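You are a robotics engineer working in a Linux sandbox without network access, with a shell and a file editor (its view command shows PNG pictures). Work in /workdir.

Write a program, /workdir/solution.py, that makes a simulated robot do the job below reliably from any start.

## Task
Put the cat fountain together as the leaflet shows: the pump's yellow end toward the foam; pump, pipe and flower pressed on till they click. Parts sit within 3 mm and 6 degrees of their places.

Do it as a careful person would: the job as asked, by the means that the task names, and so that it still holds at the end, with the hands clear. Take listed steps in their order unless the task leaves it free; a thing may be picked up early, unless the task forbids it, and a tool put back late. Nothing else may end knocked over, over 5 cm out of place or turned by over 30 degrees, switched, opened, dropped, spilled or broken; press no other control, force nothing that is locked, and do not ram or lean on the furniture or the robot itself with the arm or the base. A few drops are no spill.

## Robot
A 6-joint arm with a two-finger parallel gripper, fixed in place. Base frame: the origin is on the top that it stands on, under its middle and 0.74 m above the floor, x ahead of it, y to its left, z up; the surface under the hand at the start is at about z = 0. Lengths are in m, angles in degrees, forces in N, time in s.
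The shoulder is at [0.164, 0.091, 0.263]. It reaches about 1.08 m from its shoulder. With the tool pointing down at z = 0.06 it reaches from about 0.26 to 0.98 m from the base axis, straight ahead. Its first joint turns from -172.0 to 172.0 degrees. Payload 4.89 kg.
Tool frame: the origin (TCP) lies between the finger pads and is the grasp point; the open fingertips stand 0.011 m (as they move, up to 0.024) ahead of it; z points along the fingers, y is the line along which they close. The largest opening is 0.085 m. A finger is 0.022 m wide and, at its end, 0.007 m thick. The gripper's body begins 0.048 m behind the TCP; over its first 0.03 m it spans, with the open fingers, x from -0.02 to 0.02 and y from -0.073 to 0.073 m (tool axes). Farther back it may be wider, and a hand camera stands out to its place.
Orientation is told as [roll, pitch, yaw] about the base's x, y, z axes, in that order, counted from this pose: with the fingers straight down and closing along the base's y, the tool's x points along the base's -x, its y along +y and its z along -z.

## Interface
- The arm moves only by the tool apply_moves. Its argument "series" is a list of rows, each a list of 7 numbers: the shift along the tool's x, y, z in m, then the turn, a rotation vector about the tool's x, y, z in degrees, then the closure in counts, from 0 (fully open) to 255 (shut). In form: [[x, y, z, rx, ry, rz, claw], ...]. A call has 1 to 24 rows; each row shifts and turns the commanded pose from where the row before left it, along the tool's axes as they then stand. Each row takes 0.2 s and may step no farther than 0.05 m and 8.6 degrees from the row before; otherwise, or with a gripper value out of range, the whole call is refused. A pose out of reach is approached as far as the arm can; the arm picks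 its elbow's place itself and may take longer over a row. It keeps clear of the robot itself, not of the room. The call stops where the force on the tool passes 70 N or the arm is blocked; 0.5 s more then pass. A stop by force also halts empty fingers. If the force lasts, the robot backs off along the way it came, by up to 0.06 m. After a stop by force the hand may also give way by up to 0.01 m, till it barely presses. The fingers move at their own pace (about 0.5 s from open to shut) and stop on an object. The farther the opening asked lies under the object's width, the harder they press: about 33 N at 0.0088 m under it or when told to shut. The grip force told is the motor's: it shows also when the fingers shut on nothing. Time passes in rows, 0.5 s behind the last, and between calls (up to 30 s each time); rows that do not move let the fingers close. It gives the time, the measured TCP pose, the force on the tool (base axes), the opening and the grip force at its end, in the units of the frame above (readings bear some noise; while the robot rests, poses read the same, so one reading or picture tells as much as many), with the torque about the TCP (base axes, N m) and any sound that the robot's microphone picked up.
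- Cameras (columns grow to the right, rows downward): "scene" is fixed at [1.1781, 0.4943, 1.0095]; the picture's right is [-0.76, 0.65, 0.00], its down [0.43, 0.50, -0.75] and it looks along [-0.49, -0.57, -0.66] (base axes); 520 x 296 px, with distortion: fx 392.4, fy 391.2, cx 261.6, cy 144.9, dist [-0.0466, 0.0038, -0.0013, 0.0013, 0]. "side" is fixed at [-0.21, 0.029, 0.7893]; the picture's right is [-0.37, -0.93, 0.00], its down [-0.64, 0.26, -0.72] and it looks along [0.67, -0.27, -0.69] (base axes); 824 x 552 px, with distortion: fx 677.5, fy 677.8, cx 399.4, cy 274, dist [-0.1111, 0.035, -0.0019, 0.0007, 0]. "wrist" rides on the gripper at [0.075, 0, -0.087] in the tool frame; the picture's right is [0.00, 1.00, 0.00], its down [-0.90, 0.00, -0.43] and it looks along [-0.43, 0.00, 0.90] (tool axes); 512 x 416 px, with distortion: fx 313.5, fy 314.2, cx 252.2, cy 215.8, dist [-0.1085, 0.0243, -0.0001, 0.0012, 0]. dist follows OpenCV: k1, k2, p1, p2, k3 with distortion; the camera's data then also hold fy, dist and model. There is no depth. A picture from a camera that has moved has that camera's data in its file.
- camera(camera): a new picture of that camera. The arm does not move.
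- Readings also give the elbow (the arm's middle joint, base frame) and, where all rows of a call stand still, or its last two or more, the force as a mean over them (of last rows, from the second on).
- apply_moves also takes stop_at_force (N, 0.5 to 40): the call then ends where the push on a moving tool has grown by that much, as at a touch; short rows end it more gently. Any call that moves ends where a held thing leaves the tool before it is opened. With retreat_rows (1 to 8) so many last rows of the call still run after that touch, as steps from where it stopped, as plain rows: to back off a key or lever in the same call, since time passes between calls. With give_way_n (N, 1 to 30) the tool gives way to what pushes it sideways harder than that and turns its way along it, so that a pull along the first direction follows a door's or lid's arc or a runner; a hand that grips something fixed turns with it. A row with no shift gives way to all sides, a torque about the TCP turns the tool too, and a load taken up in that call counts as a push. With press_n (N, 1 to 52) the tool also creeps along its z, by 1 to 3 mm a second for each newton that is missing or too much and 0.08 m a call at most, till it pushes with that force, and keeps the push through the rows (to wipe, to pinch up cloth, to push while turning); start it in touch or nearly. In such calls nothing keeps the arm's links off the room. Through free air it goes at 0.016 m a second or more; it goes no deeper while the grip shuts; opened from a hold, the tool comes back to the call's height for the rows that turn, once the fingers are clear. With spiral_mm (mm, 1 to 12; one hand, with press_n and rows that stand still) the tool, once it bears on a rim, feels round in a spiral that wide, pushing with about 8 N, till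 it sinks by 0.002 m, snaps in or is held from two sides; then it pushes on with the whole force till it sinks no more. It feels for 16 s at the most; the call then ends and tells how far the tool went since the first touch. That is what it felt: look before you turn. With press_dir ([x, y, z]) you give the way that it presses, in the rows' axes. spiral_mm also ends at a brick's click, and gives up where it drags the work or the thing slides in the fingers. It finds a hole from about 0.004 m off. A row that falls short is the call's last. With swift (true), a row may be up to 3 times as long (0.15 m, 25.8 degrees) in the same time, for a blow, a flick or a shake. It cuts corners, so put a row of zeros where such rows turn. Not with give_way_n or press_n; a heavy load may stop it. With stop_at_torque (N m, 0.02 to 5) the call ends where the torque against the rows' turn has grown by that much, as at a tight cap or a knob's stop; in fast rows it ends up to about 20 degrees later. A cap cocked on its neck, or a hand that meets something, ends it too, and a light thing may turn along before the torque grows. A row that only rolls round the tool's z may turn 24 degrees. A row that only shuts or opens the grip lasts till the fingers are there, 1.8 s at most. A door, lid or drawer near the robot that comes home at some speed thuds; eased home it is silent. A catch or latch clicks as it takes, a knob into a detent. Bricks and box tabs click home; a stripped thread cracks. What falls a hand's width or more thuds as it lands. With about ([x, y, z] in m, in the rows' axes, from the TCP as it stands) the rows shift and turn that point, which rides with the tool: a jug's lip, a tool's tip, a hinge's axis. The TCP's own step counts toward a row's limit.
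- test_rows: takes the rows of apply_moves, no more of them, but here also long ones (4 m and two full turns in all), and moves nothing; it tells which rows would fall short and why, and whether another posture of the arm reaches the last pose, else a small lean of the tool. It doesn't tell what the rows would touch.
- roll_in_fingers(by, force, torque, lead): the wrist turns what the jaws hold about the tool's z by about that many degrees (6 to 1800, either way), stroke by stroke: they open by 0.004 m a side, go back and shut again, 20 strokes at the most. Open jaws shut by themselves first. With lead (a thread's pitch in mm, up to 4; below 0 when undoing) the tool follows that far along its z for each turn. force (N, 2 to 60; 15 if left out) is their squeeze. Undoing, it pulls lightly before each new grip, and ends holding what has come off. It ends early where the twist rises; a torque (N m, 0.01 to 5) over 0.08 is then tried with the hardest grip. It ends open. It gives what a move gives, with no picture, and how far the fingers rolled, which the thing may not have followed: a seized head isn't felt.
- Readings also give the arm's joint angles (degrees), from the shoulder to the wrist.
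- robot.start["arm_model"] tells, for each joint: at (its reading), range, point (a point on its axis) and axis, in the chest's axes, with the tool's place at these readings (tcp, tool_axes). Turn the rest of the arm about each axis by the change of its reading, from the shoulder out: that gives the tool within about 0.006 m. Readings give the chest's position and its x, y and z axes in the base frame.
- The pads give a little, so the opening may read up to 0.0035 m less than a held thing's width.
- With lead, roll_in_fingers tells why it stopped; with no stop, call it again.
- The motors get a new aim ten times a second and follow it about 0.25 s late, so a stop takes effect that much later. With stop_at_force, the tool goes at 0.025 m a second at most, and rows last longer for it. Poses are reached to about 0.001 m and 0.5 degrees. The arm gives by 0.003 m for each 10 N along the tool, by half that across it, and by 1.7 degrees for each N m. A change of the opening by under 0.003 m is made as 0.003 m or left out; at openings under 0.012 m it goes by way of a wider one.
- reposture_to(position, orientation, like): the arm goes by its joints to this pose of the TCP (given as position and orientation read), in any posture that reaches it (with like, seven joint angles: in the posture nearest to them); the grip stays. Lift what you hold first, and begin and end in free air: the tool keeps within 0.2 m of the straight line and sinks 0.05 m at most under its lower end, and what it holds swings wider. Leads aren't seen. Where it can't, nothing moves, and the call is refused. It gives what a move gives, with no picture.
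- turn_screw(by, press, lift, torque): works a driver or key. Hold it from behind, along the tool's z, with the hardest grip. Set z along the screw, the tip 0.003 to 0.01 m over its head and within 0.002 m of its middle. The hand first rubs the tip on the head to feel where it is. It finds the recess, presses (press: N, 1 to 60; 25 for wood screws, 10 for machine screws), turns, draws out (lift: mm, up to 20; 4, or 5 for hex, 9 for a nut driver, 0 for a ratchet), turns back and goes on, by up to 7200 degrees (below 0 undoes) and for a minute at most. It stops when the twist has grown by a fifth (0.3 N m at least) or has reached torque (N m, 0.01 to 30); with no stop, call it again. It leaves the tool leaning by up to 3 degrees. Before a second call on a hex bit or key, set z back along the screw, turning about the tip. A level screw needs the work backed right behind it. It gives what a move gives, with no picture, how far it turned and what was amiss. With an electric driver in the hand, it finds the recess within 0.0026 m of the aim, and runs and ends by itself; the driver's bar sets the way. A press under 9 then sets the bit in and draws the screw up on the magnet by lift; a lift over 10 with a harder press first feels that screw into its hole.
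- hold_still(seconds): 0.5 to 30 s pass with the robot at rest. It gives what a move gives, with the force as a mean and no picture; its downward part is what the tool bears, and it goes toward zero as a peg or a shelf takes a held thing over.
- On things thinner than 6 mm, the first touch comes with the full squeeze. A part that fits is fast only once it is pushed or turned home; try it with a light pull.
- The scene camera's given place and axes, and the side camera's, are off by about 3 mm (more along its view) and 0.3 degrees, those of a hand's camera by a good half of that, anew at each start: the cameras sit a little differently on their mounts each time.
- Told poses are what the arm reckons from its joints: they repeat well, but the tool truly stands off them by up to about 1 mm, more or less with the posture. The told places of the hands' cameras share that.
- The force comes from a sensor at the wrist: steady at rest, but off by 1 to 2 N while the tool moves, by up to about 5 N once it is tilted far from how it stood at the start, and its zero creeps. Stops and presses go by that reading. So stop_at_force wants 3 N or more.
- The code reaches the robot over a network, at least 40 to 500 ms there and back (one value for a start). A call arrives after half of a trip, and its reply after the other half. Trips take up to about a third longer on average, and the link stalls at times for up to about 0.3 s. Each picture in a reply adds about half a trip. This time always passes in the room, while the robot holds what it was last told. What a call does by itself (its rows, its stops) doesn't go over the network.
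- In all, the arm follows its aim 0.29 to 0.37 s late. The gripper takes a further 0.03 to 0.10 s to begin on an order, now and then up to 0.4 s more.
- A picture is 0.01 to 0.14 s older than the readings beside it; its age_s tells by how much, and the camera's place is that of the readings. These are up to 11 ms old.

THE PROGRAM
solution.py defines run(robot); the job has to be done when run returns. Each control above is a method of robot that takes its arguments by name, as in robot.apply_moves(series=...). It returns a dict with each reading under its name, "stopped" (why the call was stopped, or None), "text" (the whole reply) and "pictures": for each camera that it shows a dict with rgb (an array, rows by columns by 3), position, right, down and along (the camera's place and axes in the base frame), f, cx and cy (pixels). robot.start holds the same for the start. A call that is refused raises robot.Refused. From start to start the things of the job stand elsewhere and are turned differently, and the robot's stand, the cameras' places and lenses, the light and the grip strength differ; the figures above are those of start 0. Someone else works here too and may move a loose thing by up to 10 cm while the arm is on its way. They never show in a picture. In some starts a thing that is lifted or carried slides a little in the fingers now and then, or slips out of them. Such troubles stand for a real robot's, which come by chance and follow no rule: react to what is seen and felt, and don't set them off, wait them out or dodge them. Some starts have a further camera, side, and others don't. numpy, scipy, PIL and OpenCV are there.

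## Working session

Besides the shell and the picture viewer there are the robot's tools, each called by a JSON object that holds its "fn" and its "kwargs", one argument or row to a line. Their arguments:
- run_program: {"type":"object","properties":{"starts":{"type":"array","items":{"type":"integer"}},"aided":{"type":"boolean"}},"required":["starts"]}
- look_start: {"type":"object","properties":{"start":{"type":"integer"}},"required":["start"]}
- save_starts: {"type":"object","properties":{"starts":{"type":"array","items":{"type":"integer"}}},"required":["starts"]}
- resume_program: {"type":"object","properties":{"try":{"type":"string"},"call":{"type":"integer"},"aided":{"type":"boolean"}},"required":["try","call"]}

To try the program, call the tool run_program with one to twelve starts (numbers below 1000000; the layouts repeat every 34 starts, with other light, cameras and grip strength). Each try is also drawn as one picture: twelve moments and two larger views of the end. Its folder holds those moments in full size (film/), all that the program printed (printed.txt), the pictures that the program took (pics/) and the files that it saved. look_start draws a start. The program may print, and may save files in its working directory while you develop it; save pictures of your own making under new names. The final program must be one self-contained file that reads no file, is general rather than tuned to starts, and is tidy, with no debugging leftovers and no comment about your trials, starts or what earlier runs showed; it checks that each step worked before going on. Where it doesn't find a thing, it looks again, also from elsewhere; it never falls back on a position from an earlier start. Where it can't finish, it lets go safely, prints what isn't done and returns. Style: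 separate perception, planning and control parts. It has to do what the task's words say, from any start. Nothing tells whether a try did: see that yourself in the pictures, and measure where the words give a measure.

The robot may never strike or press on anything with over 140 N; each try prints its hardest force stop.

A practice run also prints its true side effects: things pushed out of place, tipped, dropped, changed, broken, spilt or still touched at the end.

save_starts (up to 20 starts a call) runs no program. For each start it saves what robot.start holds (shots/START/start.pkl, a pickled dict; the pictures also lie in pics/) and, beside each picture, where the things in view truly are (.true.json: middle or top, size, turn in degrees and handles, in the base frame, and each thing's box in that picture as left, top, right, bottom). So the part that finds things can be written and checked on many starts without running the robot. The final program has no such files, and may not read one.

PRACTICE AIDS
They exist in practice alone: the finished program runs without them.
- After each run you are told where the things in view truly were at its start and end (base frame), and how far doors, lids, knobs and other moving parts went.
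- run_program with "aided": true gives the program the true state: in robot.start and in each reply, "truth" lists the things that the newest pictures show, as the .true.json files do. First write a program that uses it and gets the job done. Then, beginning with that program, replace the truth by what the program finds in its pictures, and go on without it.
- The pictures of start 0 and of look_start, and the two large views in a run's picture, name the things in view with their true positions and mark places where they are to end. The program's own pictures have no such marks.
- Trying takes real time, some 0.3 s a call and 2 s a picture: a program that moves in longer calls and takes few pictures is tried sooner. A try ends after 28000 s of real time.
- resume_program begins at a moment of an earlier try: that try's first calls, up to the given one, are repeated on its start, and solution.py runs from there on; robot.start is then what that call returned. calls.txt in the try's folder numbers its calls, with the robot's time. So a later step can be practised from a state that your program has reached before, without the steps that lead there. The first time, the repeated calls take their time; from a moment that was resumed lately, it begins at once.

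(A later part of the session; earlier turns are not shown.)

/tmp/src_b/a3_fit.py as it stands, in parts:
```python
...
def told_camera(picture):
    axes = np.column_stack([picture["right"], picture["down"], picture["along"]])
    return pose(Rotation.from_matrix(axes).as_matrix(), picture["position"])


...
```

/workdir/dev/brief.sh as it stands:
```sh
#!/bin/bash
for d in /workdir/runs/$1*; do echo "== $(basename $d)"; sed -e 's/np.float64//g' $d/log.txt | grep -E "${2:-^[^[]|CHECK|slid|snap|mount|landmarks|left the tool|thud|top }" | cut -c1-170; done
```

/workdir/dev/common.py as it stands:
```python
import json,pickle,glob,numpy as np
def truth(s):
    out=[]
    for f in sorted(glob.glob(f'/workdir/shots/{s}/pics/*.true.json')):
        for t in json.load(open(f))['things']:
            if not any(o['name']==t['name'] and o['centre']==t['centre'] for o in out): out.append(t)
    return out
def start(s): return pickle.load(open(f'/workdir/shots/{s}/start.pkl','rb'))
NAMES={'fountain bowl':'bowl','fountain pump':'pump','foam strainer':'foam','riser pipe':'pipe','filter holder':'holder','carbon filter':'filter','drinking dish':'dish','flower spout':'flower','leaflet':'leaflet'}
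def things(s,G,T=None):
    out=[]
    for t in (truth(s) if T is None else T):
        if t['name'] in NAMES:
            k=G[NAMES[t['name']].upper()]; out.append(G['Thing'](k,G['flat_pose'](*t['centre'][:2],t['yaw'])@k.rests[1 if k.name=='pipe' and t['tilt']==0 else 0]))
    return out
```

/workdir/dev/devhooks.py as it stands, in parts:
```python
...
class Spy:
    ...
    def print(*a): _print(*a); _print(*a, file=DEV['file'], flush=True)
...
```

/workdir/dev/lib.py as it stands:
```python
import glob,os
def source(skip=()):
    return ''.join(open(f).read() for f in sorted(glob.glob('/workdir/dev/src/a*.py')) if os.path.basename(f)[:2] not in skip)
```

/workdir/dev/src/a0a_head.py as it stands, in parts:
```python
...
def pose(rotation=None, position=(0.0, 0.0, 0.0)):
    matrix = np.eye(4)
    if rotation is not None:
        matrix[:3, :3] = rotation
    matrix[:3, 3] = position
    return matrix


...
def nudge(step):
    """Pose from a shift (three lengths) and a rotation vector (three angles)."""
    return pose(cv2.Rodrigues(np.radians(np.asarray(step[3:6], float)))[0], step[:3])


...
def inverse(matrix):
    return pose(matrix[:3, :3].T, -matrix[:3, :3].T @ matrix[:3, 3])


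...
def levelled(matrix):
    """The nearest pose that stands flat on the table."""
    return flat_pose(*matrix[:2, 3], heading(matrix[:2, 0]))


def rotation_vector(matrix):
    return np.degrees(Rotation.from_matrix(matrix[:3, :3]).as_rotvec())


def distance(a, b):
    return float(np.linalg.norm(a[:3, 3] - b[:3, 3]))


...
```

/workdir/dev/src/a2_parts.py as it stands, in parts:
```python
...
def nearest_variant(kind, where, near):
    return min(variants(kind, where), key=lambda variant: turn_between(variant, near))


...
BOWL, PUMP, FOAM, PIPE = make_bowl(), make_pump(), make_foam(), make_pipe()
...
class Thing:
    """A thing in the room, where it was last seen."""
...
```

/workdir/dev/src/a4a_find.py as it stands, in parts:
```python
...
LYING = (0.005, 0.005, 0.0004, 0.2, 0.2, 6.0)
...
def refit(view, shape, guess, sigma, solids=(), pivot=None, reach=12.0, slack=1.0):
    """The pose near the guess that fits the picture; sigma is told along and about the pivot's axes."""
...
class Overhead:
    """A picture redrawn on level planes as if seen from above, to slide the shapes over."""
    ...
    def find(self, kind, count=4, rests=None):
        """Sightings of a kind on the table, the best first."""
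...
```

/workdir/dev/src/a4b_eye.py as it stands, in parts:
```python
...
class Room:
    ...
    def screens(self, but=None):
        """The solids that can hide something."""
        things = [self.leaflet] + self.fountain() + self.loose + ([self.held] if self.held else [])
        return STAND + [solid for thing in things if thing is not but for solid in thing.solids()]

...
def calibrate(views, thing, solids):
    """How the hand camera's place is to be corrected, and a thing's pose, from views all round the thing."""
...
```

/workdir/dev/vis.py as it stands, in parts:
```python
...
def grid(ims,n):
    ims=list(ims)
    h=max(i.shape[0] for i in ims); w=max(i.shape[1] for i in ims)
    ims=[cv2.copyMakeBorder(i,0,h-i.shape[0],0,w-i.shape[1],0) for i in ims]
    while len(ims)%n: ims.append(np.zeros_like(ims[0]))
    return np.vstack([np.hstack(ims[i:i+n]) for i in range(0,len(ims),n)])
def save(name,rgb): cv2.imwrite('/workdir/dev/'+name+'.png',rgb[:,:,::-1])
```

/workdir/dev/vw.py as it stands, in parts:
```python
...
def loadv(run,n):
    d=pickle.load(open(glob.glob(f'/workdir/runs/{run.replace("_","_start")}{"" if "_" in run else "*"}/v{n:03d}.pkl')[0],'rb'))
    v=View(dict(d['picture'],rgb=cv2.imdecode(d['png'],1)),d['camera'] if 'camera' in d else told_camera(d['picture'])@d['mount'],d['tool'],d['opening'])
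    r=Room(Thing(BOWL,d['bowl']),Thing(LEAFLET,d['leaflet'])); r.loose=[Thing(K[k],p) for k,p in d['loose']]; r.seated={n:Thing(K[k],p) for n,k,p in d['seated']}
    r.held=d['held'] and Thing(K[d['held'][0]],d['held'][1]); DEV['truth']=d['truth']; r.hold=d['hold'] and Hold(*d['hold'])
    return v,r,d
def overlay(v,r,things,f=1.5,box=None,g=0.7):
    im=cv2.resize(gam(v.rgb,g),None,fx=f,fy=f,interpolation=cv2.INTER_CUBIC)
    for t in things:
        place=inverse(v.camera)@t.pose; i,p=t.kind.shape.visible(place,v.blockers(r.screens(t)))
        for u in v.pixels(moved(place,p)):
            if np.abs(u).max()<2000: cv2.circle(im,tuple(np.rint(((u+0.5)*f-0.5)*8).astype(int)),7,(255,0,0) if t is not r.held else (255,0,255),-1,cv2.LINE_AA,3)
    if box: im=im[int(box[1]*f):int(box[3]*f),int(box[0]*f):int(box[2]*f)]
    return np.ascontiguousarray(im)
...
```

View /workdir/dev/a.png

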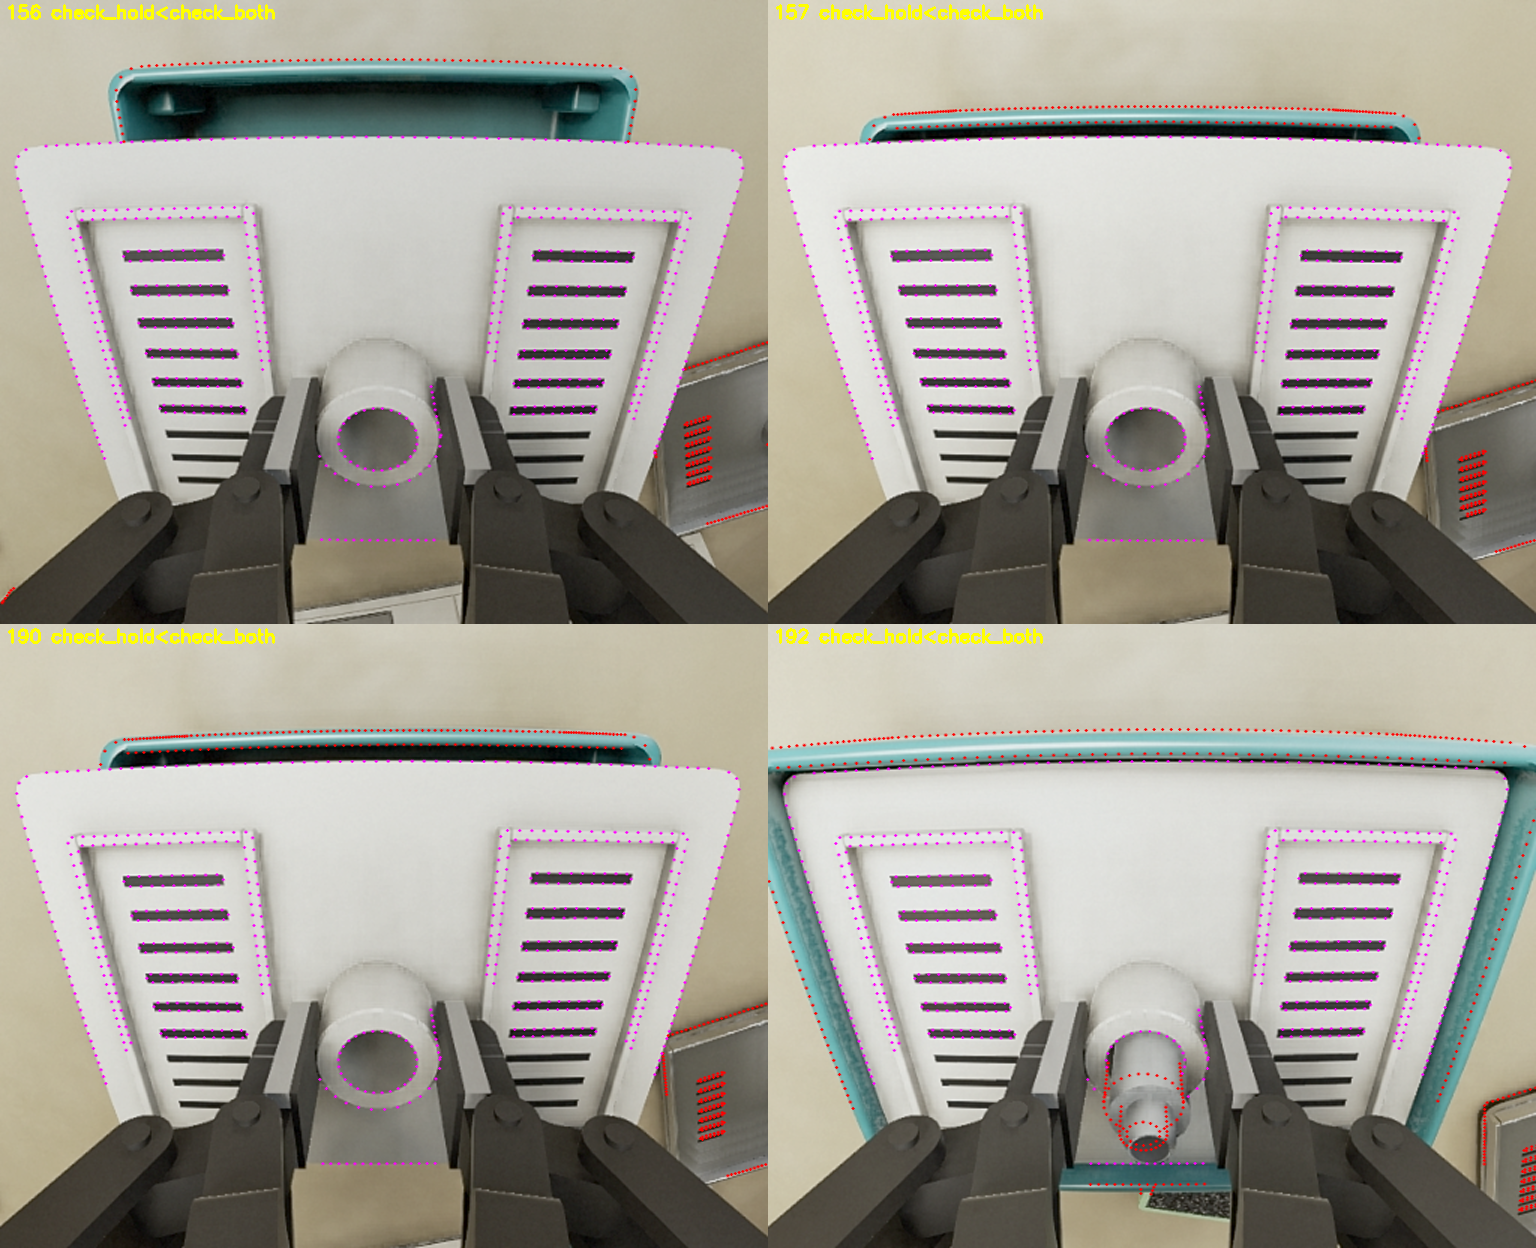

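```bash
cd /workdir/dev && ./brief.sh 020 'mount|touch holder|touch dish|touch pump' | cut -c1-120; cat ba2.py | head -60
```

```text
== 020_start42
[18] mount [-0.18 -0.75 -1.62] [-0.05  0.06 -0.03] [(0.7779441356005482), (0.5710609407094973)] 0.7,-0.4,-0
[105] touch pump [ 0.09 -0.37  1.5 ] [-0.18  0.08 -0.3 ] [-0.8 -0.4  1.2] True
[229] touch holder [-0.32 -0.2   0.85] [-0.02 -0.07 -0.15] [0.8 0.6 0.8] True
[323] touch dish [ 0.47 -0.08 -0.54] [ 0.08 -0.28  0.25] [ 0.3 -0.6 -2.2] True
== 020_start49
[16] mount [-1.87  0.74 -1.81] [-0.32  0.02  0.  ] [(0.7883009470721141), (0.5740033594855902)] -1.1,0.3,-0
[71] touch pump [-0.38 -0.22  1.04] [-0.1   0.1  -0.06] [0.3 0.4 0.7] True
[186] touch holder [ 0.16  0.34 16.57] [ 0.17 -0.   -0.16] [-0.9  0.8 -1.4] True
[193] touch holder [0.03 0.21 0.57] [ 0.05 -0.01 -0.12] [-0.7  0.3  1.5] True
[282] touch dish [0.51 0.17 0.5 ] [-0.13 -0.13 -0.27] [ 0.6  0.7 -1.2] True
== 020_start50
[27] mount [ 0.82 -0.87  0.48] [-0.18  0.    0.01] [(0.748241191014698), (0.5218752678456854)] 0.5,-0.2,-0
[77] touch pump [-0.54 -0.21  0.96] [-0.12  0.05  0.06] [-0.5  0.4  0.5] True
[223] touch holder [-0.1   0.39 20.13] [0.23 0.04 0.16] [-2.3 -0.6 -1.4] True
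[230] touch holder [ 0.37 -0.52  0.33] [ 0.06  0.03 -0.12] [-0.3  0.6  1.5] True
[338] touch dish [-0.22 -0.29  3.76] [ 0.05 -0.2   0.08] [ 0.1  0.5 -1.8] True
[339] touch dish [-0.44 -0.29  3.66] [0.05 0.   0.08] [-0.2  0.5 -1.7] True
[345] touch dish [-0.19  0.01  0.4 ] [ 0.14  0.03 -0.12] [ 0.4  0.1 -2. ] True
== 020_start52
[24] mount [-1.16 -1.44  0.33] [0.23 0.19 0.05] [(0.7614264278445915), (0.5518293974868158)] 0.2,-0.2,0
[135] touch pump [-0.48 -0.32  1.44] [-0.31  0.11 -0.06] [ 0.3 -0.2  0.6] True
[270] touch holder [ 0.04 -0.63 -0.05] [-0.13 -0.01 -0.3 ] [ 0.1 -0.7 -0.5] True
[392] touch dish [-0.32 -0.39 -0.5 ] [ 0.    0.11 -0.35] [ 0. -1. -2.] True
== 020_start53
[19] mount [-0.35  1.29 -1.43] [-0.11  0.13  0.02] [(0.6483532100220947), (0.5246022742498873)] -1.4,-0.1,-0
[73] touch pump [ 0.21 -0.26  6.03] [-0.18 -0.06 -0.12] [ 0.1  0.3 -0.4] True
[75] touch pump [ 0.27 -0.37  2.83] [-0.18  0.14 -0.12] [0.  0.6 1. ] True
[256] touch holder [0.5  0.55 0.69] [ 0.2  -0.14  0.07] [ 0.1 -0.1 -1.1] True
[400] touch dish [ 0.02 -0.3   0.32] [ 0.07  0.06 -0.15] [ 0.2  0.2 -1.8] True
== 020_start54
[20] mount [ 0.22  0.17 -2.51] [ 0.07  0.09 -0.  ] [(0.6876858044507554), (0.5129715490814691)] -1.2,-0.6,-0
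[85] touch pump [ 0.04 -0.29  7.46] [ 0.1  -0.09  0.37] [ 0.5 -1.   0.2] True
[87] touch pump [ 1.06 -0.38  0.66] [ 0.    0.01 -0.13] [ 0.  -0.7  1.3] True
[246] touch holder [-0.34  0.07 22.1 ] [ 0.05  0.07 -0.26] [ 0.  -0.4 -0.7] True
[252] touch holder [-0.23 -0.95 20.2 ] [-0.05 -0.15  0.04] [ 0.2  0.6 -1.5] True
[260] touch holder [-0.04  0.65  0.92] [-0.11  0.16  0.12] [0.5 0.2 0.7] True
[362] touch dish [-0.05 -0.59  0.3 ] [ 0.25 -0.16  0.08] [-0.6  0.4 -1.4] True
== 020_start56
[20] mount [-0.19 -3.14 -3.54] [-0.32  0.36  0.04] [(0.7453640263000799), (0.536835299894194)] 1.4,1.0,-0
[72] touch pump [-0.05 -0.75  7.75] [ 0.01 -0.27 -0.1 ] [-0.8 -0.3  0.8] True
[74] touch pump [-0.57 -0.13  1.45] [ 0.01 -0.27 -0.1 ] [-1.6 -0.5  2.4] True
[208] touch holder [-0.06 -0.02  0.71] [-0.32 -0.23  0.11] [ 0.   0.4 -0.1] True
[363] touch dish [0.03 0.85 8.29] [0.26 0.23 0.12] [-0.2  0.1 -1.6] True
[365] touch dish [-0.13  0.64  0.08] [-0.04  0.13  0.01] [-0.2  0.6 -0.8] True
== 020_start57
[23] mount [ 1.84 -1.55 -4.48] [-0.16  0.03  0.07] [(0.777440905248774), (0.5751102934123018)] -0.0,0.5,0
[99] touch pump [0.7  0.2  1.23] [0.27 0.11 0.2 ] [-0.1 -0.2  0.2] True
[274] touch holder [0.61 0.18 0.47] [0.11 0.01 0.11] [-0.2  0.3  0.3] True
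[371] touch dish [ 0.39 -0.12  3.62] [-0.09  0.21  0.15] [ 0.3 -0.4 -2.6] True
[372] touch dish [ 0.75 -0.18  3.62] [-0.09  0.21  0.15] [ 0.1 -0.5 -2. ] True
[379] touch dish [0.13 0.34 0.75] [ 0.15  0.15 -0.02] [-0.1 -1.2 -1.7] True
== 020_start58
[18] mount [0.04 0.2  0.97] [-0.16  0.2  -0.01] [(0.7092398874842626), (0.4238546683504895)] -0.7,-0.2,-0
[110] touch pump [ 0.2  -0.17  1.42] [-0.02 -0.11 -0.17] [-0.9 -0.3  1. ] True
[376] touch holder [ 0.29 -0.3   0.73] [0.06 0.03 0.1 ] [ 0.9 -0.6  0.8] True
== 020_start59
[21] mount [-1.44 -0.4  -1.67] [-0.05  0.12  0.05] [(0.6760814228957676), (0.4985108163665434)] 0.9,0.4,0
[224] touch pump [0.17 0.35 6.61] [-0.02 -0.09 -0.28] [-0.2 -0.2  0. ] True
[226] touch pump [0.41 0.18 1.31] [-0.11  0.01 -0.28] [ 0.2 -0.9  1.5] True
[340] touch holder [-0.49 -0.76 18.94] [0.14 0.07 0.23] [-1.1  1.  -1.3] True
[348] touch holder [-0.11 -0.45  1.19] [-0.21  0.21 -0.11] [-0.9 -0.4 -0.2] True
[442] touch dish [0.17 0.37 3.51] [-0.03 -0.08  0.16] [-1.4 -0.6 -1.8] True
[444] touch dish [0.17 0.47 3.51] [-0.03 -0.08  0.16] [-1.1 -0.9 -2. ] True
[450] touch dish [-0.07 -0.09  0.21] [-0.39  0.11 -0.02] [-0.8 -0.4 -2.3] True
== 020_start60
[21] mount [ 0.05 -1.33  0.42] [-0.02 -0.14  0.03] [(0.6176530515633318), (0.4936437566966295)] 1.7,0.8,0
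import sys; sys.argv=['x']
exec(open('vw.py').read().split("if __name__")[0])
from vis import load
from common import truth
def m_bowl(d):
    s=Shape(0.003)
    rim=rounded_rectangle(-d['a'],d['a'],-d['b'],d['b'],d['r'])
    s.prism(rim,d['f'],d['h'],radius=0.002)
    s.prism(rounded_rectangle(-d['ai'],d['ai'],-d['bi'],d['bi'],d['r'])[::-1],d['h']-.001,d['h'],foot=0,radius=0.002,weight=.5)
    s.spacing=0.002
    s.prism(rounded_rectangle(d['x0'],d['x1'],-d['y'],d['y']),0.006,d['t'])
    s.mark(rounded_rectangle(d['p0'],d['p1'],-d['yi'],d['yi']),d['t'])
    s.mark(rounded_rectangle(d['q0'],d['q1'],-d['yi'],d['yi']),d['t'])
    s.solids=BOWL.shape.solids
    return s
def m_holder(d):
    s=Shape(0.003)
    s.prism(rounded_rectangle(-d['a'],d['a'],-d['b'],d['b'],0.006),0.0,d['h'],tone=LIGHTER)
    s.slots(d['sm'],d['sl'],d['sw'],9,d['h'])
    s.mark(circle(d['ri']),d['top'],tone=DARKER)
    s.cylinder(d['ro'],0.004,d['top'],ends=(0,1),weight=.3)
    for m in(-d['m'],d['m']):
        s.mark(rounded_rectangle(m-d['xo'],m+d['xo'],-d['yo'],d['yo']),d['t'],weight=.5)
        s.mark(rounded_rectangle(m-d['xi'],m+d['xi'],-d['yi'],d['yi']),d['t'],weight=.5)
    s.solids=HOLDER.shape.solids
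    return s
D={'bowl':dict(a=.098,b=.073,ai=.098,bi=.073,r=.009,f=.002,h=.068,x0=-.0278,x1=.052,y=.0215,t=.014,p0=-.025,p1=.025,q0=.0297,q1=.0493,yi=.019),
 'holder':dict(a=.094,b=.069,h=.004,sm=.055,sl=.014,sw=.0014,ri=.0098,top=.03,ro=.0158,m=.055,xo=.0245,yo=.0535,xi=.022,yi=.051,t=.0095)}
MK={'bowl':m_bowl,'holder':m_holder}
T={t['name'].split()[1]:t for t in truth(17) if t['name']!='leaflet'}
groups=[] # name, run, pose, [(view, solids)]
for n in MK:
    vs=[]
    for i in range(9):
        v=View(load(f'../runs/006_start17/{n}_{i}.pkl')); v.tool=v.told@inverse(CAMERA_MOUNT); v.opening=.085; vs.append((v,[]))
    groups.append([n,0,flat_pose(*T[n]['centre'][:2],T[n]['yaw']),vs])
def grp(n,nums):
    vs=[]
    for k in nums:
        v,r,d=loadv('008',k); th=r.bowl if n=='bowl' else next((t for t in r.loose if t.kind.name==n),None)
        vs.append((v,r.screens(th)))
    groups.append([n,1,th.pose,vs])
grp('bowl',[1,2,3,4,6,10,11]); grp('holder',[6,30,31])
HE=[np.eye(4),np.eye(4)]
keys=[(n,k) for n in D for k in D[n]]; D0={n:dict(D[n]) for n in D}
sg=np.array([.002,.002,.0007,.1,.1,1,.002,.002,.002,.2,.2,.2]); Xg=np.zeros((len(groups),6)); Xh=np.zeros((2,6)); Xh[1,2]=.003
def sight(g,v,sol,sh): return Sight(v,sh,lambda x:inverse(v.told@nudge(x[6:]))@g[2]@nudge(x[:6]),v.blockers(sol))
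for gi,g in enumerate(groups):
    f=fit_edges([sight(g,v,s,MK[g[0]](D[g[0]])) for v,s in g[3]],sg,10); print(g[0],f.x*([1e3]*3+[1]*3+[1e3]*3+[1]*3),f.score); Xg[gi]=f.x[:6]
    if g[0]=='bowl': Xh[g[1]]=f.x[6:]
N=len(groups)*6+12+len(keys)
for it in range(10):
    H=np.zeros((N,N)); B=np.zeros(N)
    for gi,g in enumerate(groups):
        n=g[0]; d=D[n]; sh=MK[n](d); alts=[MK[n](dict(d,**{k:d[k]+1e-7})) for k in d]; x=np.r_[Xg[gi],Xh[g[1]]]
        ix=np.r_[gi*6+np.arange(6),len(groups)*6+6*g[1]+np.arange(6),[len(groups)*6+12+keys.index((n,k)) for k in d]]
        for v,sol in g[3]:
            s=sight(g,v,sol,sh); sc=EdgeScan([s],x,sg,4.0)
            if len(sc.weight)<5: continue
            miss,mer=sc._match(np.zeros(12),1.5 if it<4 else 0.8)
```

```bash
cd /workdir/dev && cat > t_c.py <<'E'
from vw import *
run=sys.argv[1]; ims=[]
v,r,d=loadv(run,4); 
for n in (1,2,3):
    w,_,_=loadv(run,n); w.camera=w.tool@inverse(v.tool)@v.camera
    ims.append(overlay(w,r,[r.bowl],1.5))
w,r,_=loadv(run,35); ims.append(overlay(w,r,[],1.5))
save('a',grid(ims,2))
E
python3 t_c.py 021_60
```

```text
(no output)
```

View /workdir/dev/a.png

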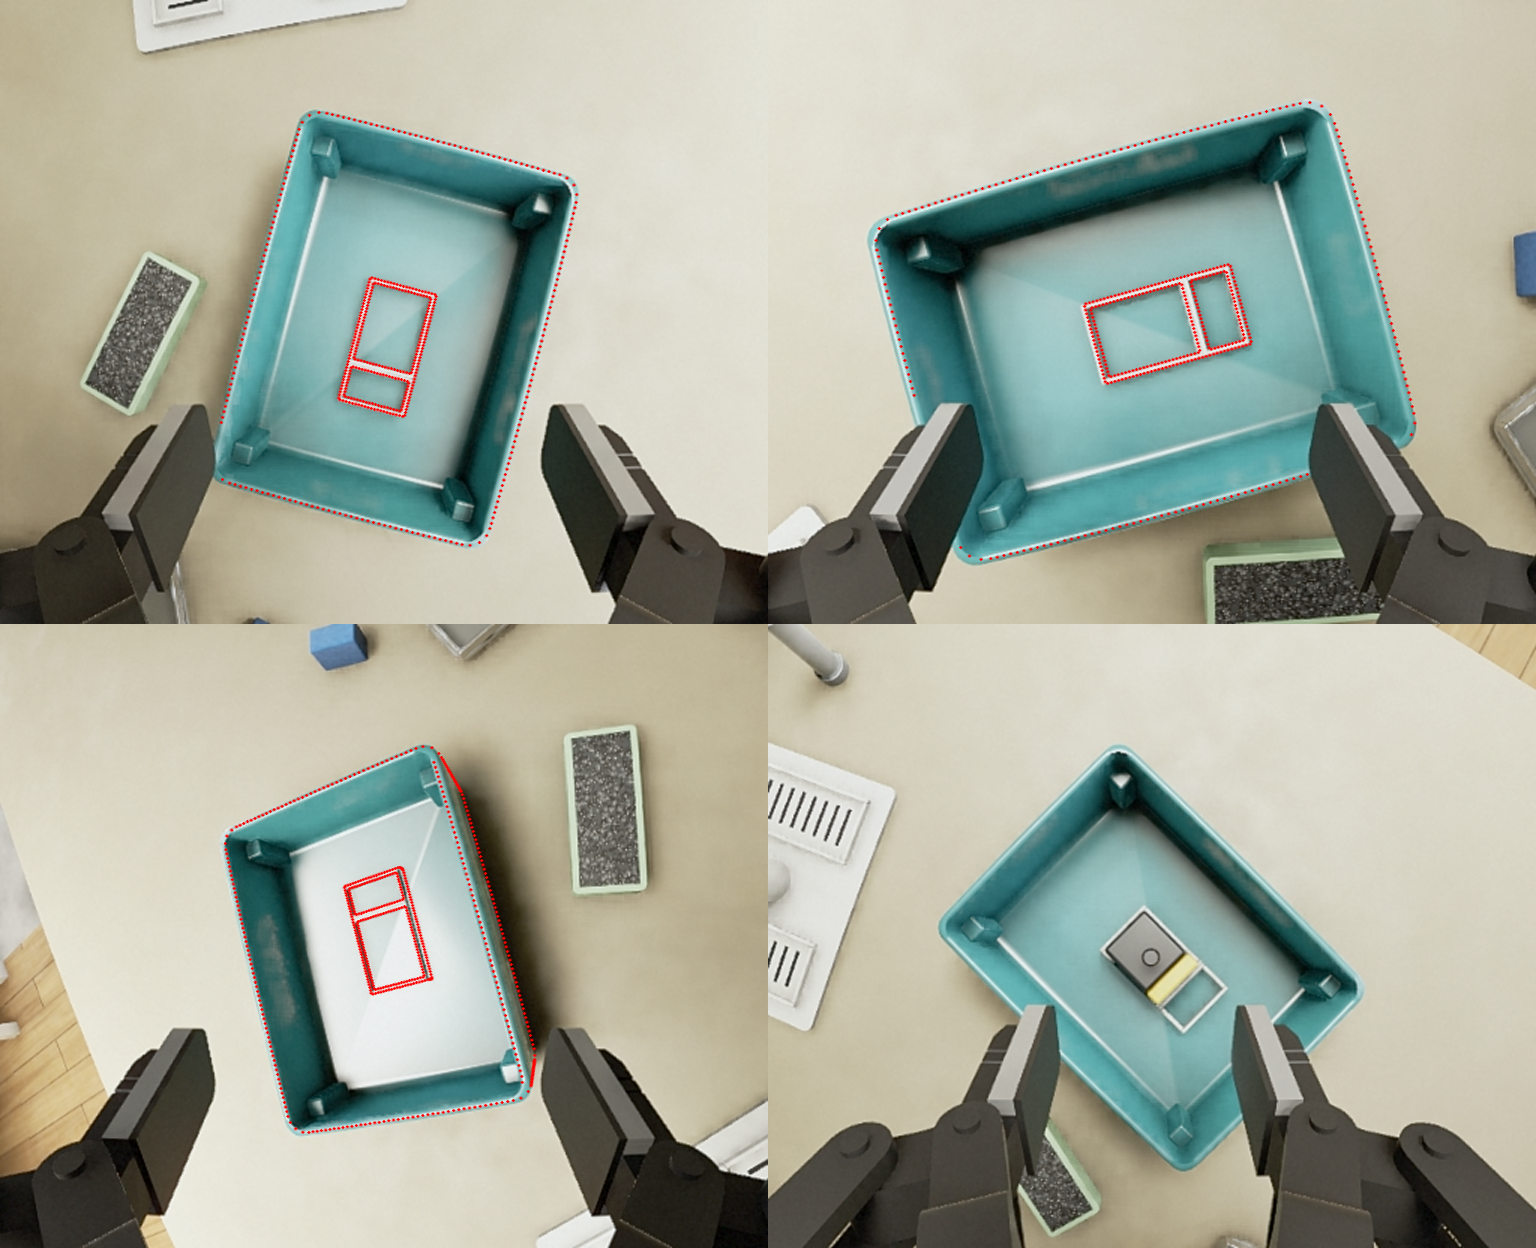

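```bash
cd /workdir/dev && cp -r src src_v4 && cat lib.py sub.py && ls ../runs | tr '\n' ' ' && cat > t_cal.py <<'E'
"""calibration quality on logged runs: z of lying holder/dish/filter in close views, bowl offsets from truth in later views"""
from vw import *
import os,re
log=lambda *a:None
def labels(run):
    t=open(glob.glob(f'/workdir/runs/{run.replace("_","_start")}/log.txt')[0]).read()
    return t
def work(run):
    t=labels(run); ns=[int(x) for x in re.findall(r'view (\d+) look_at<measure_bowl',t)]
    if len(ns)!=3: return
    V=[loadv(run,n) for n in ns]; v4,r4,d4=loadv(run,ns[-1]+1)
    d=V[0][2]; mount0=inverse(d['tool'])@(d['camera'] if 'camera' in d else told_camera(d['picture']))
    for v,_,_ in V: v.camera=v.tool@mount0
    views=[v for v,_,_ in V]; room=V[-1][1]
    found=Overhead(views[-1],room.bowl.pose[:2,3],0.25,0.002,room.screens(room.bowl)).find(BOWL)
    guess=nearest_variant(replace(BOWL,period=180),levelled(found[0].pose),r4.bowl.pose)
    t0=time.time(); corr,f=calibrate(views,Thing(BOWL,guess),room.screens(room.bowl)); t0=time.time()-t0
    mount=mount0@corr; zs=[]
    for n,k in re.findall(r'view (\d+) confirm<take\n(?:.*>.*\n)*.*lying (holder|dish|filter)',t)[:8]:
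        v,r,_=loadv(run,int(n)); v.camera=v.tool@mount
        th=min([x for x in r.loose if x.kind.name==k],key=lambda x:distance(x.pose,v.tool))
        g=refit(v,th.kind.shape,th.pose,(.003,.003,.002,.2,.2,2),r.screens(th))
        if g.score>.5: zs.append(f'{k[0]}{g.pose[2,3]*1e3:.1f}')
    print(run,corr[:3,3]*1e3,rotation_vector(corr),round(f.score,2),' '.join(zs),f'{t0:.1f}s',flush=True)
runs=[os.path.basename(p).replace('_start','_') for a in sys.argv[1:] for p in sorted(glob.glob(f'/workdir/runs/{a}*')) if os.path.exists(p+'/v004.pkl')]
for run in runs: work(run)
E
python3 t_cal.py 016 017 018 019 020 021 2>&1 | tee cal0.txt
```

```text
import glob,os
def source(skip=()):
    return ''.join(open(f).read() for f in sorted(glob.glob('/workdir/dev/src/a*.py')) if os.path.basename(f)[:2] not in skip)
import glob
def _where(path, text):
    first='/workdir/dev/src/'+path+'.py'
    hits=[f for f in sorted(glob.glob('/workdir/dev/src/a*.py')) if text in open(f).read()]
    assert hits, ('not found', text)
    if first in hits: return first
    assert len(hits)==1, (hits, text)
    return hits[0]
def sub(path, old, new):
    path=_where(path, old)
    s=open(path).read(); assert s.count(old)==1, (path, s.count(old), old); open(path,'w').write(s.replace(old,new))
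def between(path, start, end, new):
    path=_where(path, start)
    s=open(path).read(); a=s.index(start); b=s.index(end,a) if end else len(s); open(path,'w').write(s[:a]+new+s[b:])
002_start1 004_start3 005_start31 006_start17 007_start17 008_start36 009_start37 009_start38 009_start39 009_start40 010_start37 010_start40 010_start55 011_start34 011_start35 011_start41 011_start42 011_start43 011_start44 012_start42 013_start42 014_start42 015_start34 015_start35 015_start42 015_start44 015_start45 015_start46 015_start47 015_start48 016_start47 017_start45 018_start42 018_start47 018_start49 018_start50 018_start52 018_start53 018_start54 018_start56 018_start57 018_start58 018_start59 018_start60 019_start47 020_start42 020_start49 020_start50 020_start52 020_start53 020_start54 020_start56 020_start57 020_start58 020_start59 020_start60 021_start60 019_47 [ 1.08  0.72 -3.22] [-0.12 -0.02 -0.01] 0.8 h1.0 h0.8 f0.1 f0.5 f-0.4 f0.3 d-0.1 d-0.1 0.1s
020_42 [-0.61 -0.81 -1.67] [-0.04  0.21 -0.04] 0.78 h0.6 h0.4 f-0.3 f0.1 f-0.3 f0.3 d-0.8 d-0.9 0.1s
020_49 [-2.07  0.89 -1.77] [-0.4  -0.05  0.  ] 0.79 h0.5 h0.4 f-0.5 f0.1 f-0.4 f0.2 d-0.8 d0.2 0.1s
020_50 [ 0.85 -0.06  0.53] [-0.03 -0.01 -0.  ] 0.76 h0.7 h0.7 f-0.3 f0.1 f-0.4 f0.1 d0.2 d0.6 0.1s
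020_52 [-0.48 -1.9   0.42] [ 0.19  0.07 -0.03] 0.75 h0.4 h0.1 f-0.7 f-0.6 f0.0 f-0.8 f-0.4 0.1s
020_53 [-0.26  1.55 -1.41] [-0.15  0.1   0.01] 0.65 h0.7 h0.7 f-0.3 f0.1 f-0.2 f0.1 f0.0 f0.2 0.1s
020_54 [ 0.02  0.33 -2.43] [ 0.1   0.16 -0.  ] 0.59 h1.0 h0.6 f0.0 f0.1 f-0.4 f0.2 d0.4 d0.1 0.1s
020_56 [ 0.35 -3.6  -3.52] [-0.38  0.27  0.07] 0.74 h0.9 h0.7 h0.9 h0.7 f-0.2 f0.0 f-0.7 f-0.2 0.1s
020_57 [ 1.61 -0.95 -4.57] [-0.09 -0.04  0.05] 0.78 h1.0 h0.6 f-0.2 f0.0 f-0.1 f0.0 d0.4 d0.9 0.1s
020_58 [ 0.18 -0.37  1.06] [-0.34  0.22  0.  ] 0.71 h0.7 h0.4 f-0.6 f-0.2 f-0.7 f-0.2 0.1s
020_59 [-0.53  0.52 -1.23] [-0.04 -0.   -0.01] 0.68 h1.0 h0.7 f-0.1 f0.3 f-0.3 f0.4 d1.1 d0.7 0.1s
020_60 [-0.14 -1.02  0.12] [ 0.03 -0.23 -0.02] 0.62  0.1s
021_60 [-0.41 -1.32  0.21] [ 0.13 -0.15  0.  ] 0.61 h3.6 h3.6 h3.7 h3.7 h3.6 h3.7 h3.6 h3.7 0.1s
```

```bash
cd /workdir/dev && for d in ../runs/01*; do echo -n "$(basename $d):$(ls $d/v*.pkl 2>/dev/null | wc -l) "; done; echo; grep -m3 "view" ../runs/018_start49/log.txt ../runs/015_start34/log.txt ../runs/011_start34/log.txt; df -h /workdir | tail -1
```

```text
010_start37:63 010_start40:85 010_start55:72 011_start34:34 011_start35:20 011_start41:57 011_start42:92 011_start43:61 011_start44:73 012_start42:20 013_start42:6 014_start42:6 015_start34:121 015_start35:59 015_start42:23 015_start44:56 015_start45:56 015_start46:67 015_start47:199 015_start48:71 016_start47:0 017_start45:0 018_start42:0 018_start47:0 018_start49:0 018_start50:0 018_start52:0 018_start53:0 018_start54:0 018_start56:0 018_start57:0 018_start58:0 018_start59:0 018_start60:0 019_start47:73 
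../runs/015_start34/log.txt:[8] view 1 look_at<measure_bowl
../runs/015_start34/log.txt:[14] view 2 look_at<measure_bowl
../runs/015_start34/log.txt:[20] view 3 look_at<measure_bowl
../runs/011_start34/log.txt:[8] view 1 look_at<measure_bowl
../runs/011_start34/log.txt:[14] view 2 look_at<measure_bowl
../runs/011_start34/log.txt:[20] view 3 look_at<measure_bowl
/dev/vda        252G  3.9G   78G   5% /
```

```bash
cd /workdir/dev && cat > t_cal2.py <<'E'
"""capture range of the calibration: perturb the mount and see whether the same answer comes out"""
from vw import *
import os,re
log=lambda *a:None
tot=[0,0]
def work(run):
    t=open(glob.glob(f'/workdir/runs/{run.replace("_","_start")}/log.txt')[0]).read(); ns=[int(x) for x in re.findall(r'view (\d+) look_at<measure_bowl',t)]
    if len(ns)!=3: return
    V=[loadv(run,n) for n in ns]; v4,r4,d4=loadv(run,ns[-1]+1)
    d=V[0][2]; mount0=inverse(d['tool'])@(d['camera'] if 'camera' in d else told_camera(d['picture']))
    views=[v for v,_,_ in V]; room=V[-1][1]; rng=np.random.default_rng(1); res=[]
    good=inverse(v4.tool)@v4.camera
    for i in range(12):
        m=mount0 if i==0 else good@nudge(rng.normal(0,1,6)*(.0015,.0015,.0028,.2,.2,.2))
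        for v in views: v.camera=v.tool@m
        # the guess comes from the last view alone
        guess=levelled(refit(views[-1],BOWL.shape,r4.bowl.pose,LYING,reach=12.).pose)
        corr,f=calibrate(views,Thing(BOWL,guess),room.screens(room.bowl)); e=inverse(mount0)@m@corr
        res.append((f.score,*(e[:3,3]*1e3),*rotation_vector(e)))
    res=np.array(res); best=res[res[:,0].argmax()]
    bad=np.abs(res[:,3]-best[3])>0.8; tot[0]+=bad.sum(); tot[1]+=len(bad)
    print(run,'best',best,'first',res[0,[0,3]],'bad',bad.sum(),res[bad][:,[0,3]].tolist() and res[bad][:,[0,3]].round(2).tolist(),'sd',res[~bad].std(axis=0)[1:],flush=True)
runs=[os.path.basename(p).replace('_start','_') for a in sys.argv[1:] for p in sorted(glob.glob(f'/workdir/runs/{a}*')) if os.path.exists(p+'/v004.pkl')]
for run in runs: work(run)
print(tot)
E
python3 t_cal2.py 010 011 015 019 020 021 2>&1 | cut -c1-220
```

```text
010_37 best [ 0.62 -1.25 -1.48  1.69 -0.38 -0.01 -0.11] first [0.62 1.67] bad 1 [[0.52, -0.83]] sd [0.42 0.52 0.23 0.1  0.09 0.11]
010_40 best [ 0.81  1.8  -1.41  0.63 -0.16  0.25  0.02] first [0.81 0.65] bad 0 [] sd [0.35 0.33 0.11 0.17 0.06 0.11]
010_55 best [ 0.79 -0.65 -1.09  2.49 -0.18  0.13 -0.22] first [0.79 2.48] bad 0 [] sd [1.23 0.42 0.12 0.05 0.15 0.1 ]
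011_34 best [ 0.77  1.04  1.39 -1.35 -0.23  0.05  0.05] first [ 0.73 -2.68] bad 2 [[0.73, -2.68], [0.74, -2.53]] sd [0.88 0.21 0.24 0.08 0.09 0.09]
011_35 best [ 0.82  0.25 -1.26 -3.92 -0.22  0.09 -0.21] first [ 0.82 -3.84] bad 0 [] sd [0.29 0.26 0.02 0.05 0.06 0.1 ]
011_41 best [ 0.78  0.7  -1.13  2.05 -0.32  0.16 -0.07] first [0.77 2.06] bad 0 [] sd [0.18 0.19 0.03 0.04 0.04 0.1 ]
011_42 best [ 0.77 -0.12 -0.2  -1.92 -0.02  0.02 -0.04] first [ 0.77 -1.88] bad 0 [] sd [0.24 0.28 0.03 0.06 0.05 0.1 ]
011_43 best [ 0.5  -0.07  1.32 -0.84 -0.24  0.12 -0.26] first [ 0.49 -0.58] bad 0 [] sd [0.94 0.84 0.12 0.08 0.11 0.07]
011_44 best [ 0.72  0.03  0.58 -3.81 -0.03 -0.26 -0.11] first [ 0.72 -3.69] bad 0 [] sd [1.   0.8  0.13 0.08 0.18 0.11]
015_34 best [ 0.74 -1.43  0.95 -1.5  -0.22  0.6   0.48] first [ 0.73 -2.04] bad 1 [[0.68, -2.48]] sd [0.59 0.25 0.17 0.05 0.11 0.13]
015_35 best [ 0.82  0.19 -1.63 -3.87 -0.27  0.09 -0.13] first [ 0.82 -3.79] bad 0 [] sd [0.57 0.21 0.06 0.06 0.06 0.09]
015_42 best [ 0.78 -0.58 -0.9  -1.69 -0.05  0.21 -0.12] first [ 0.77 -1.57] bad 0 [] sd [0.23 0.27 0.05 0.05 0.05 0.1 ]
015_44 best [ 0.73 -0.87  0.45 -3.83 -0.13 -0.17 -0.01] first [ 0.72 -3.7 ] bad 0 [] sd [1.06 0.82 0.22 0.1  0.19 0.11]
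015_45 best [ 0.76 -1.46 -0.53  2.03 -0.    0.32 -0.09] first [0.76 2.01] bad 1 [[0.54, 0.7]] sd [0.23 0.18 0.02 0.04 0.05 0.09]
015_46 best [ 0.74  0.74 -1.43  2.33 -0.35  0.15  0.16] first [0.74 2.31] bad 1 [[0.41, 1.26]] sd [0.27 0.21 0.01 0.04 0.06 0.1 ]
015_47 best [ 0.8   0.1   0.34 -3.32 -0.25  0.15  0.02] first [ 0.8  -3.31] bad 0 [] sd [1.2  0.47 0.13 0.12 0.14 0.11]
015_48 best [ 0.76  1.07 -1.77 -2.38 -0.31  0.13  0.04] first [ 0.76 -2.35] bad 0 [] sd [1.14 0.17 0.06 0.08 0.15 0.1 ]
019_47 best [ 0.8   0.95  0.41 -3.28 -0.19  0.01 -0.06] first [ 0.8  -3.22] bad 0 [] sd [1.11 0.57 0.1  0.14 0.12 0.11]
020_42 best [ 0.78 -0.69 -1.02 -1.8  -0.09  0.23 -0.14] first [ 0.78 -1.67] bad 0 [] sd [0.23 0.25 0.05 0.05 0.05 0.1 ]
020_49 best [ 0.79 -2.   -0.04 -1.79 -0.59 -0.06 -0.01] first [ 0.79 -1.77] bad 0 [] sd [0.26 1.11 0.01 0.22 0.06 0.11]
020_50 best [ 0.76  0.75 -0.41  0.54 -0.1   0.01 -0.04] first [0.76 0.53] bad 0 [] sd [0.4  0.34 0.08 0.07 0.08 0.11]
020_52 best [ 0.75 -0.48 -1.9   0.42  0.19  0.07 -0.03] first [0.75 0.42] bad 0 [] sd [0.25 0.24 0.02 0.05 0.05 0.09]
020_53 best [ 0.65 -0.26  1.55 -1.41 -0.15  0.1   0.01] first [ 0.65 -1.41] bad 0 [] sd [1.01 0.48 0.17 0.12 0.11 0.1 ]
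020_54 best [ 0.59 -0.89  0.39 -2.51  0.11  0.35  0.23] first [ 0.59 -2.43] bad 0 [] sd [0.93 0.86 0.1  0.08 0.13 0.1 ]
020_56 best [ 0.76 -0.49 -5.04 -3.56 -0.67  0.46  0.16] first [ 0.74 -3.53] bad 0 [] sd [0.69 1.05 0.06 0.23 0.1  0.09]
020_57 best [ 0.78  1.8  -1.29 -4.67 -0.16 -0.08  0.18] first [ 0.78 -4.58] bad 0 [] sd [1.14 0.39 0.22 0.09 0.17 0.11]
020_58 best [ 0.71 -0.49 -1.01  1.02 -0.47  0.36 -0.06] first [0.71 1.06] bad 0 [] sd [0.4  0.33 0.06 0.06 0.08 0.11]
020_59 best [ 0.68 -0.53  0.52 -1.23 -0.05 -0.   -0.01] first [ 0.68 -1.23] bad 1 [[0.6, -2.3]] sd [0.39 0.58 0.15 0.11 0.08 0.09]
020_60 best [ 0.7  -0.53 -2.56  3.53 -0.13  0.05  0.04] first [0.7  3.53] bad 7 [[0.62, 0.13], [0.59, 0.29], [0.62, 0.31], [0.61, -0.79], [0.62, 1.46], [0.62, 0.31], [0.61, 0.88]] sd [1.16 0.1  0.03 0.03 0.27 0.11]
021_60 best [ 0.68 -0.51 -2.23  3.29  0.09  0.07  0.1 ] first [0.65 2.95] bad 8 [[0.61, 0.75], [0.6, 0.04], [0.58, -0.51], [0.58, -0.89], [0.61, 0.8], [0.6, -0.98], [0.61, 0.16], [0.61, 0.14]] sd [1.13 1.06 0.26 0.25 0.2
[np.int64(22), 360]
```

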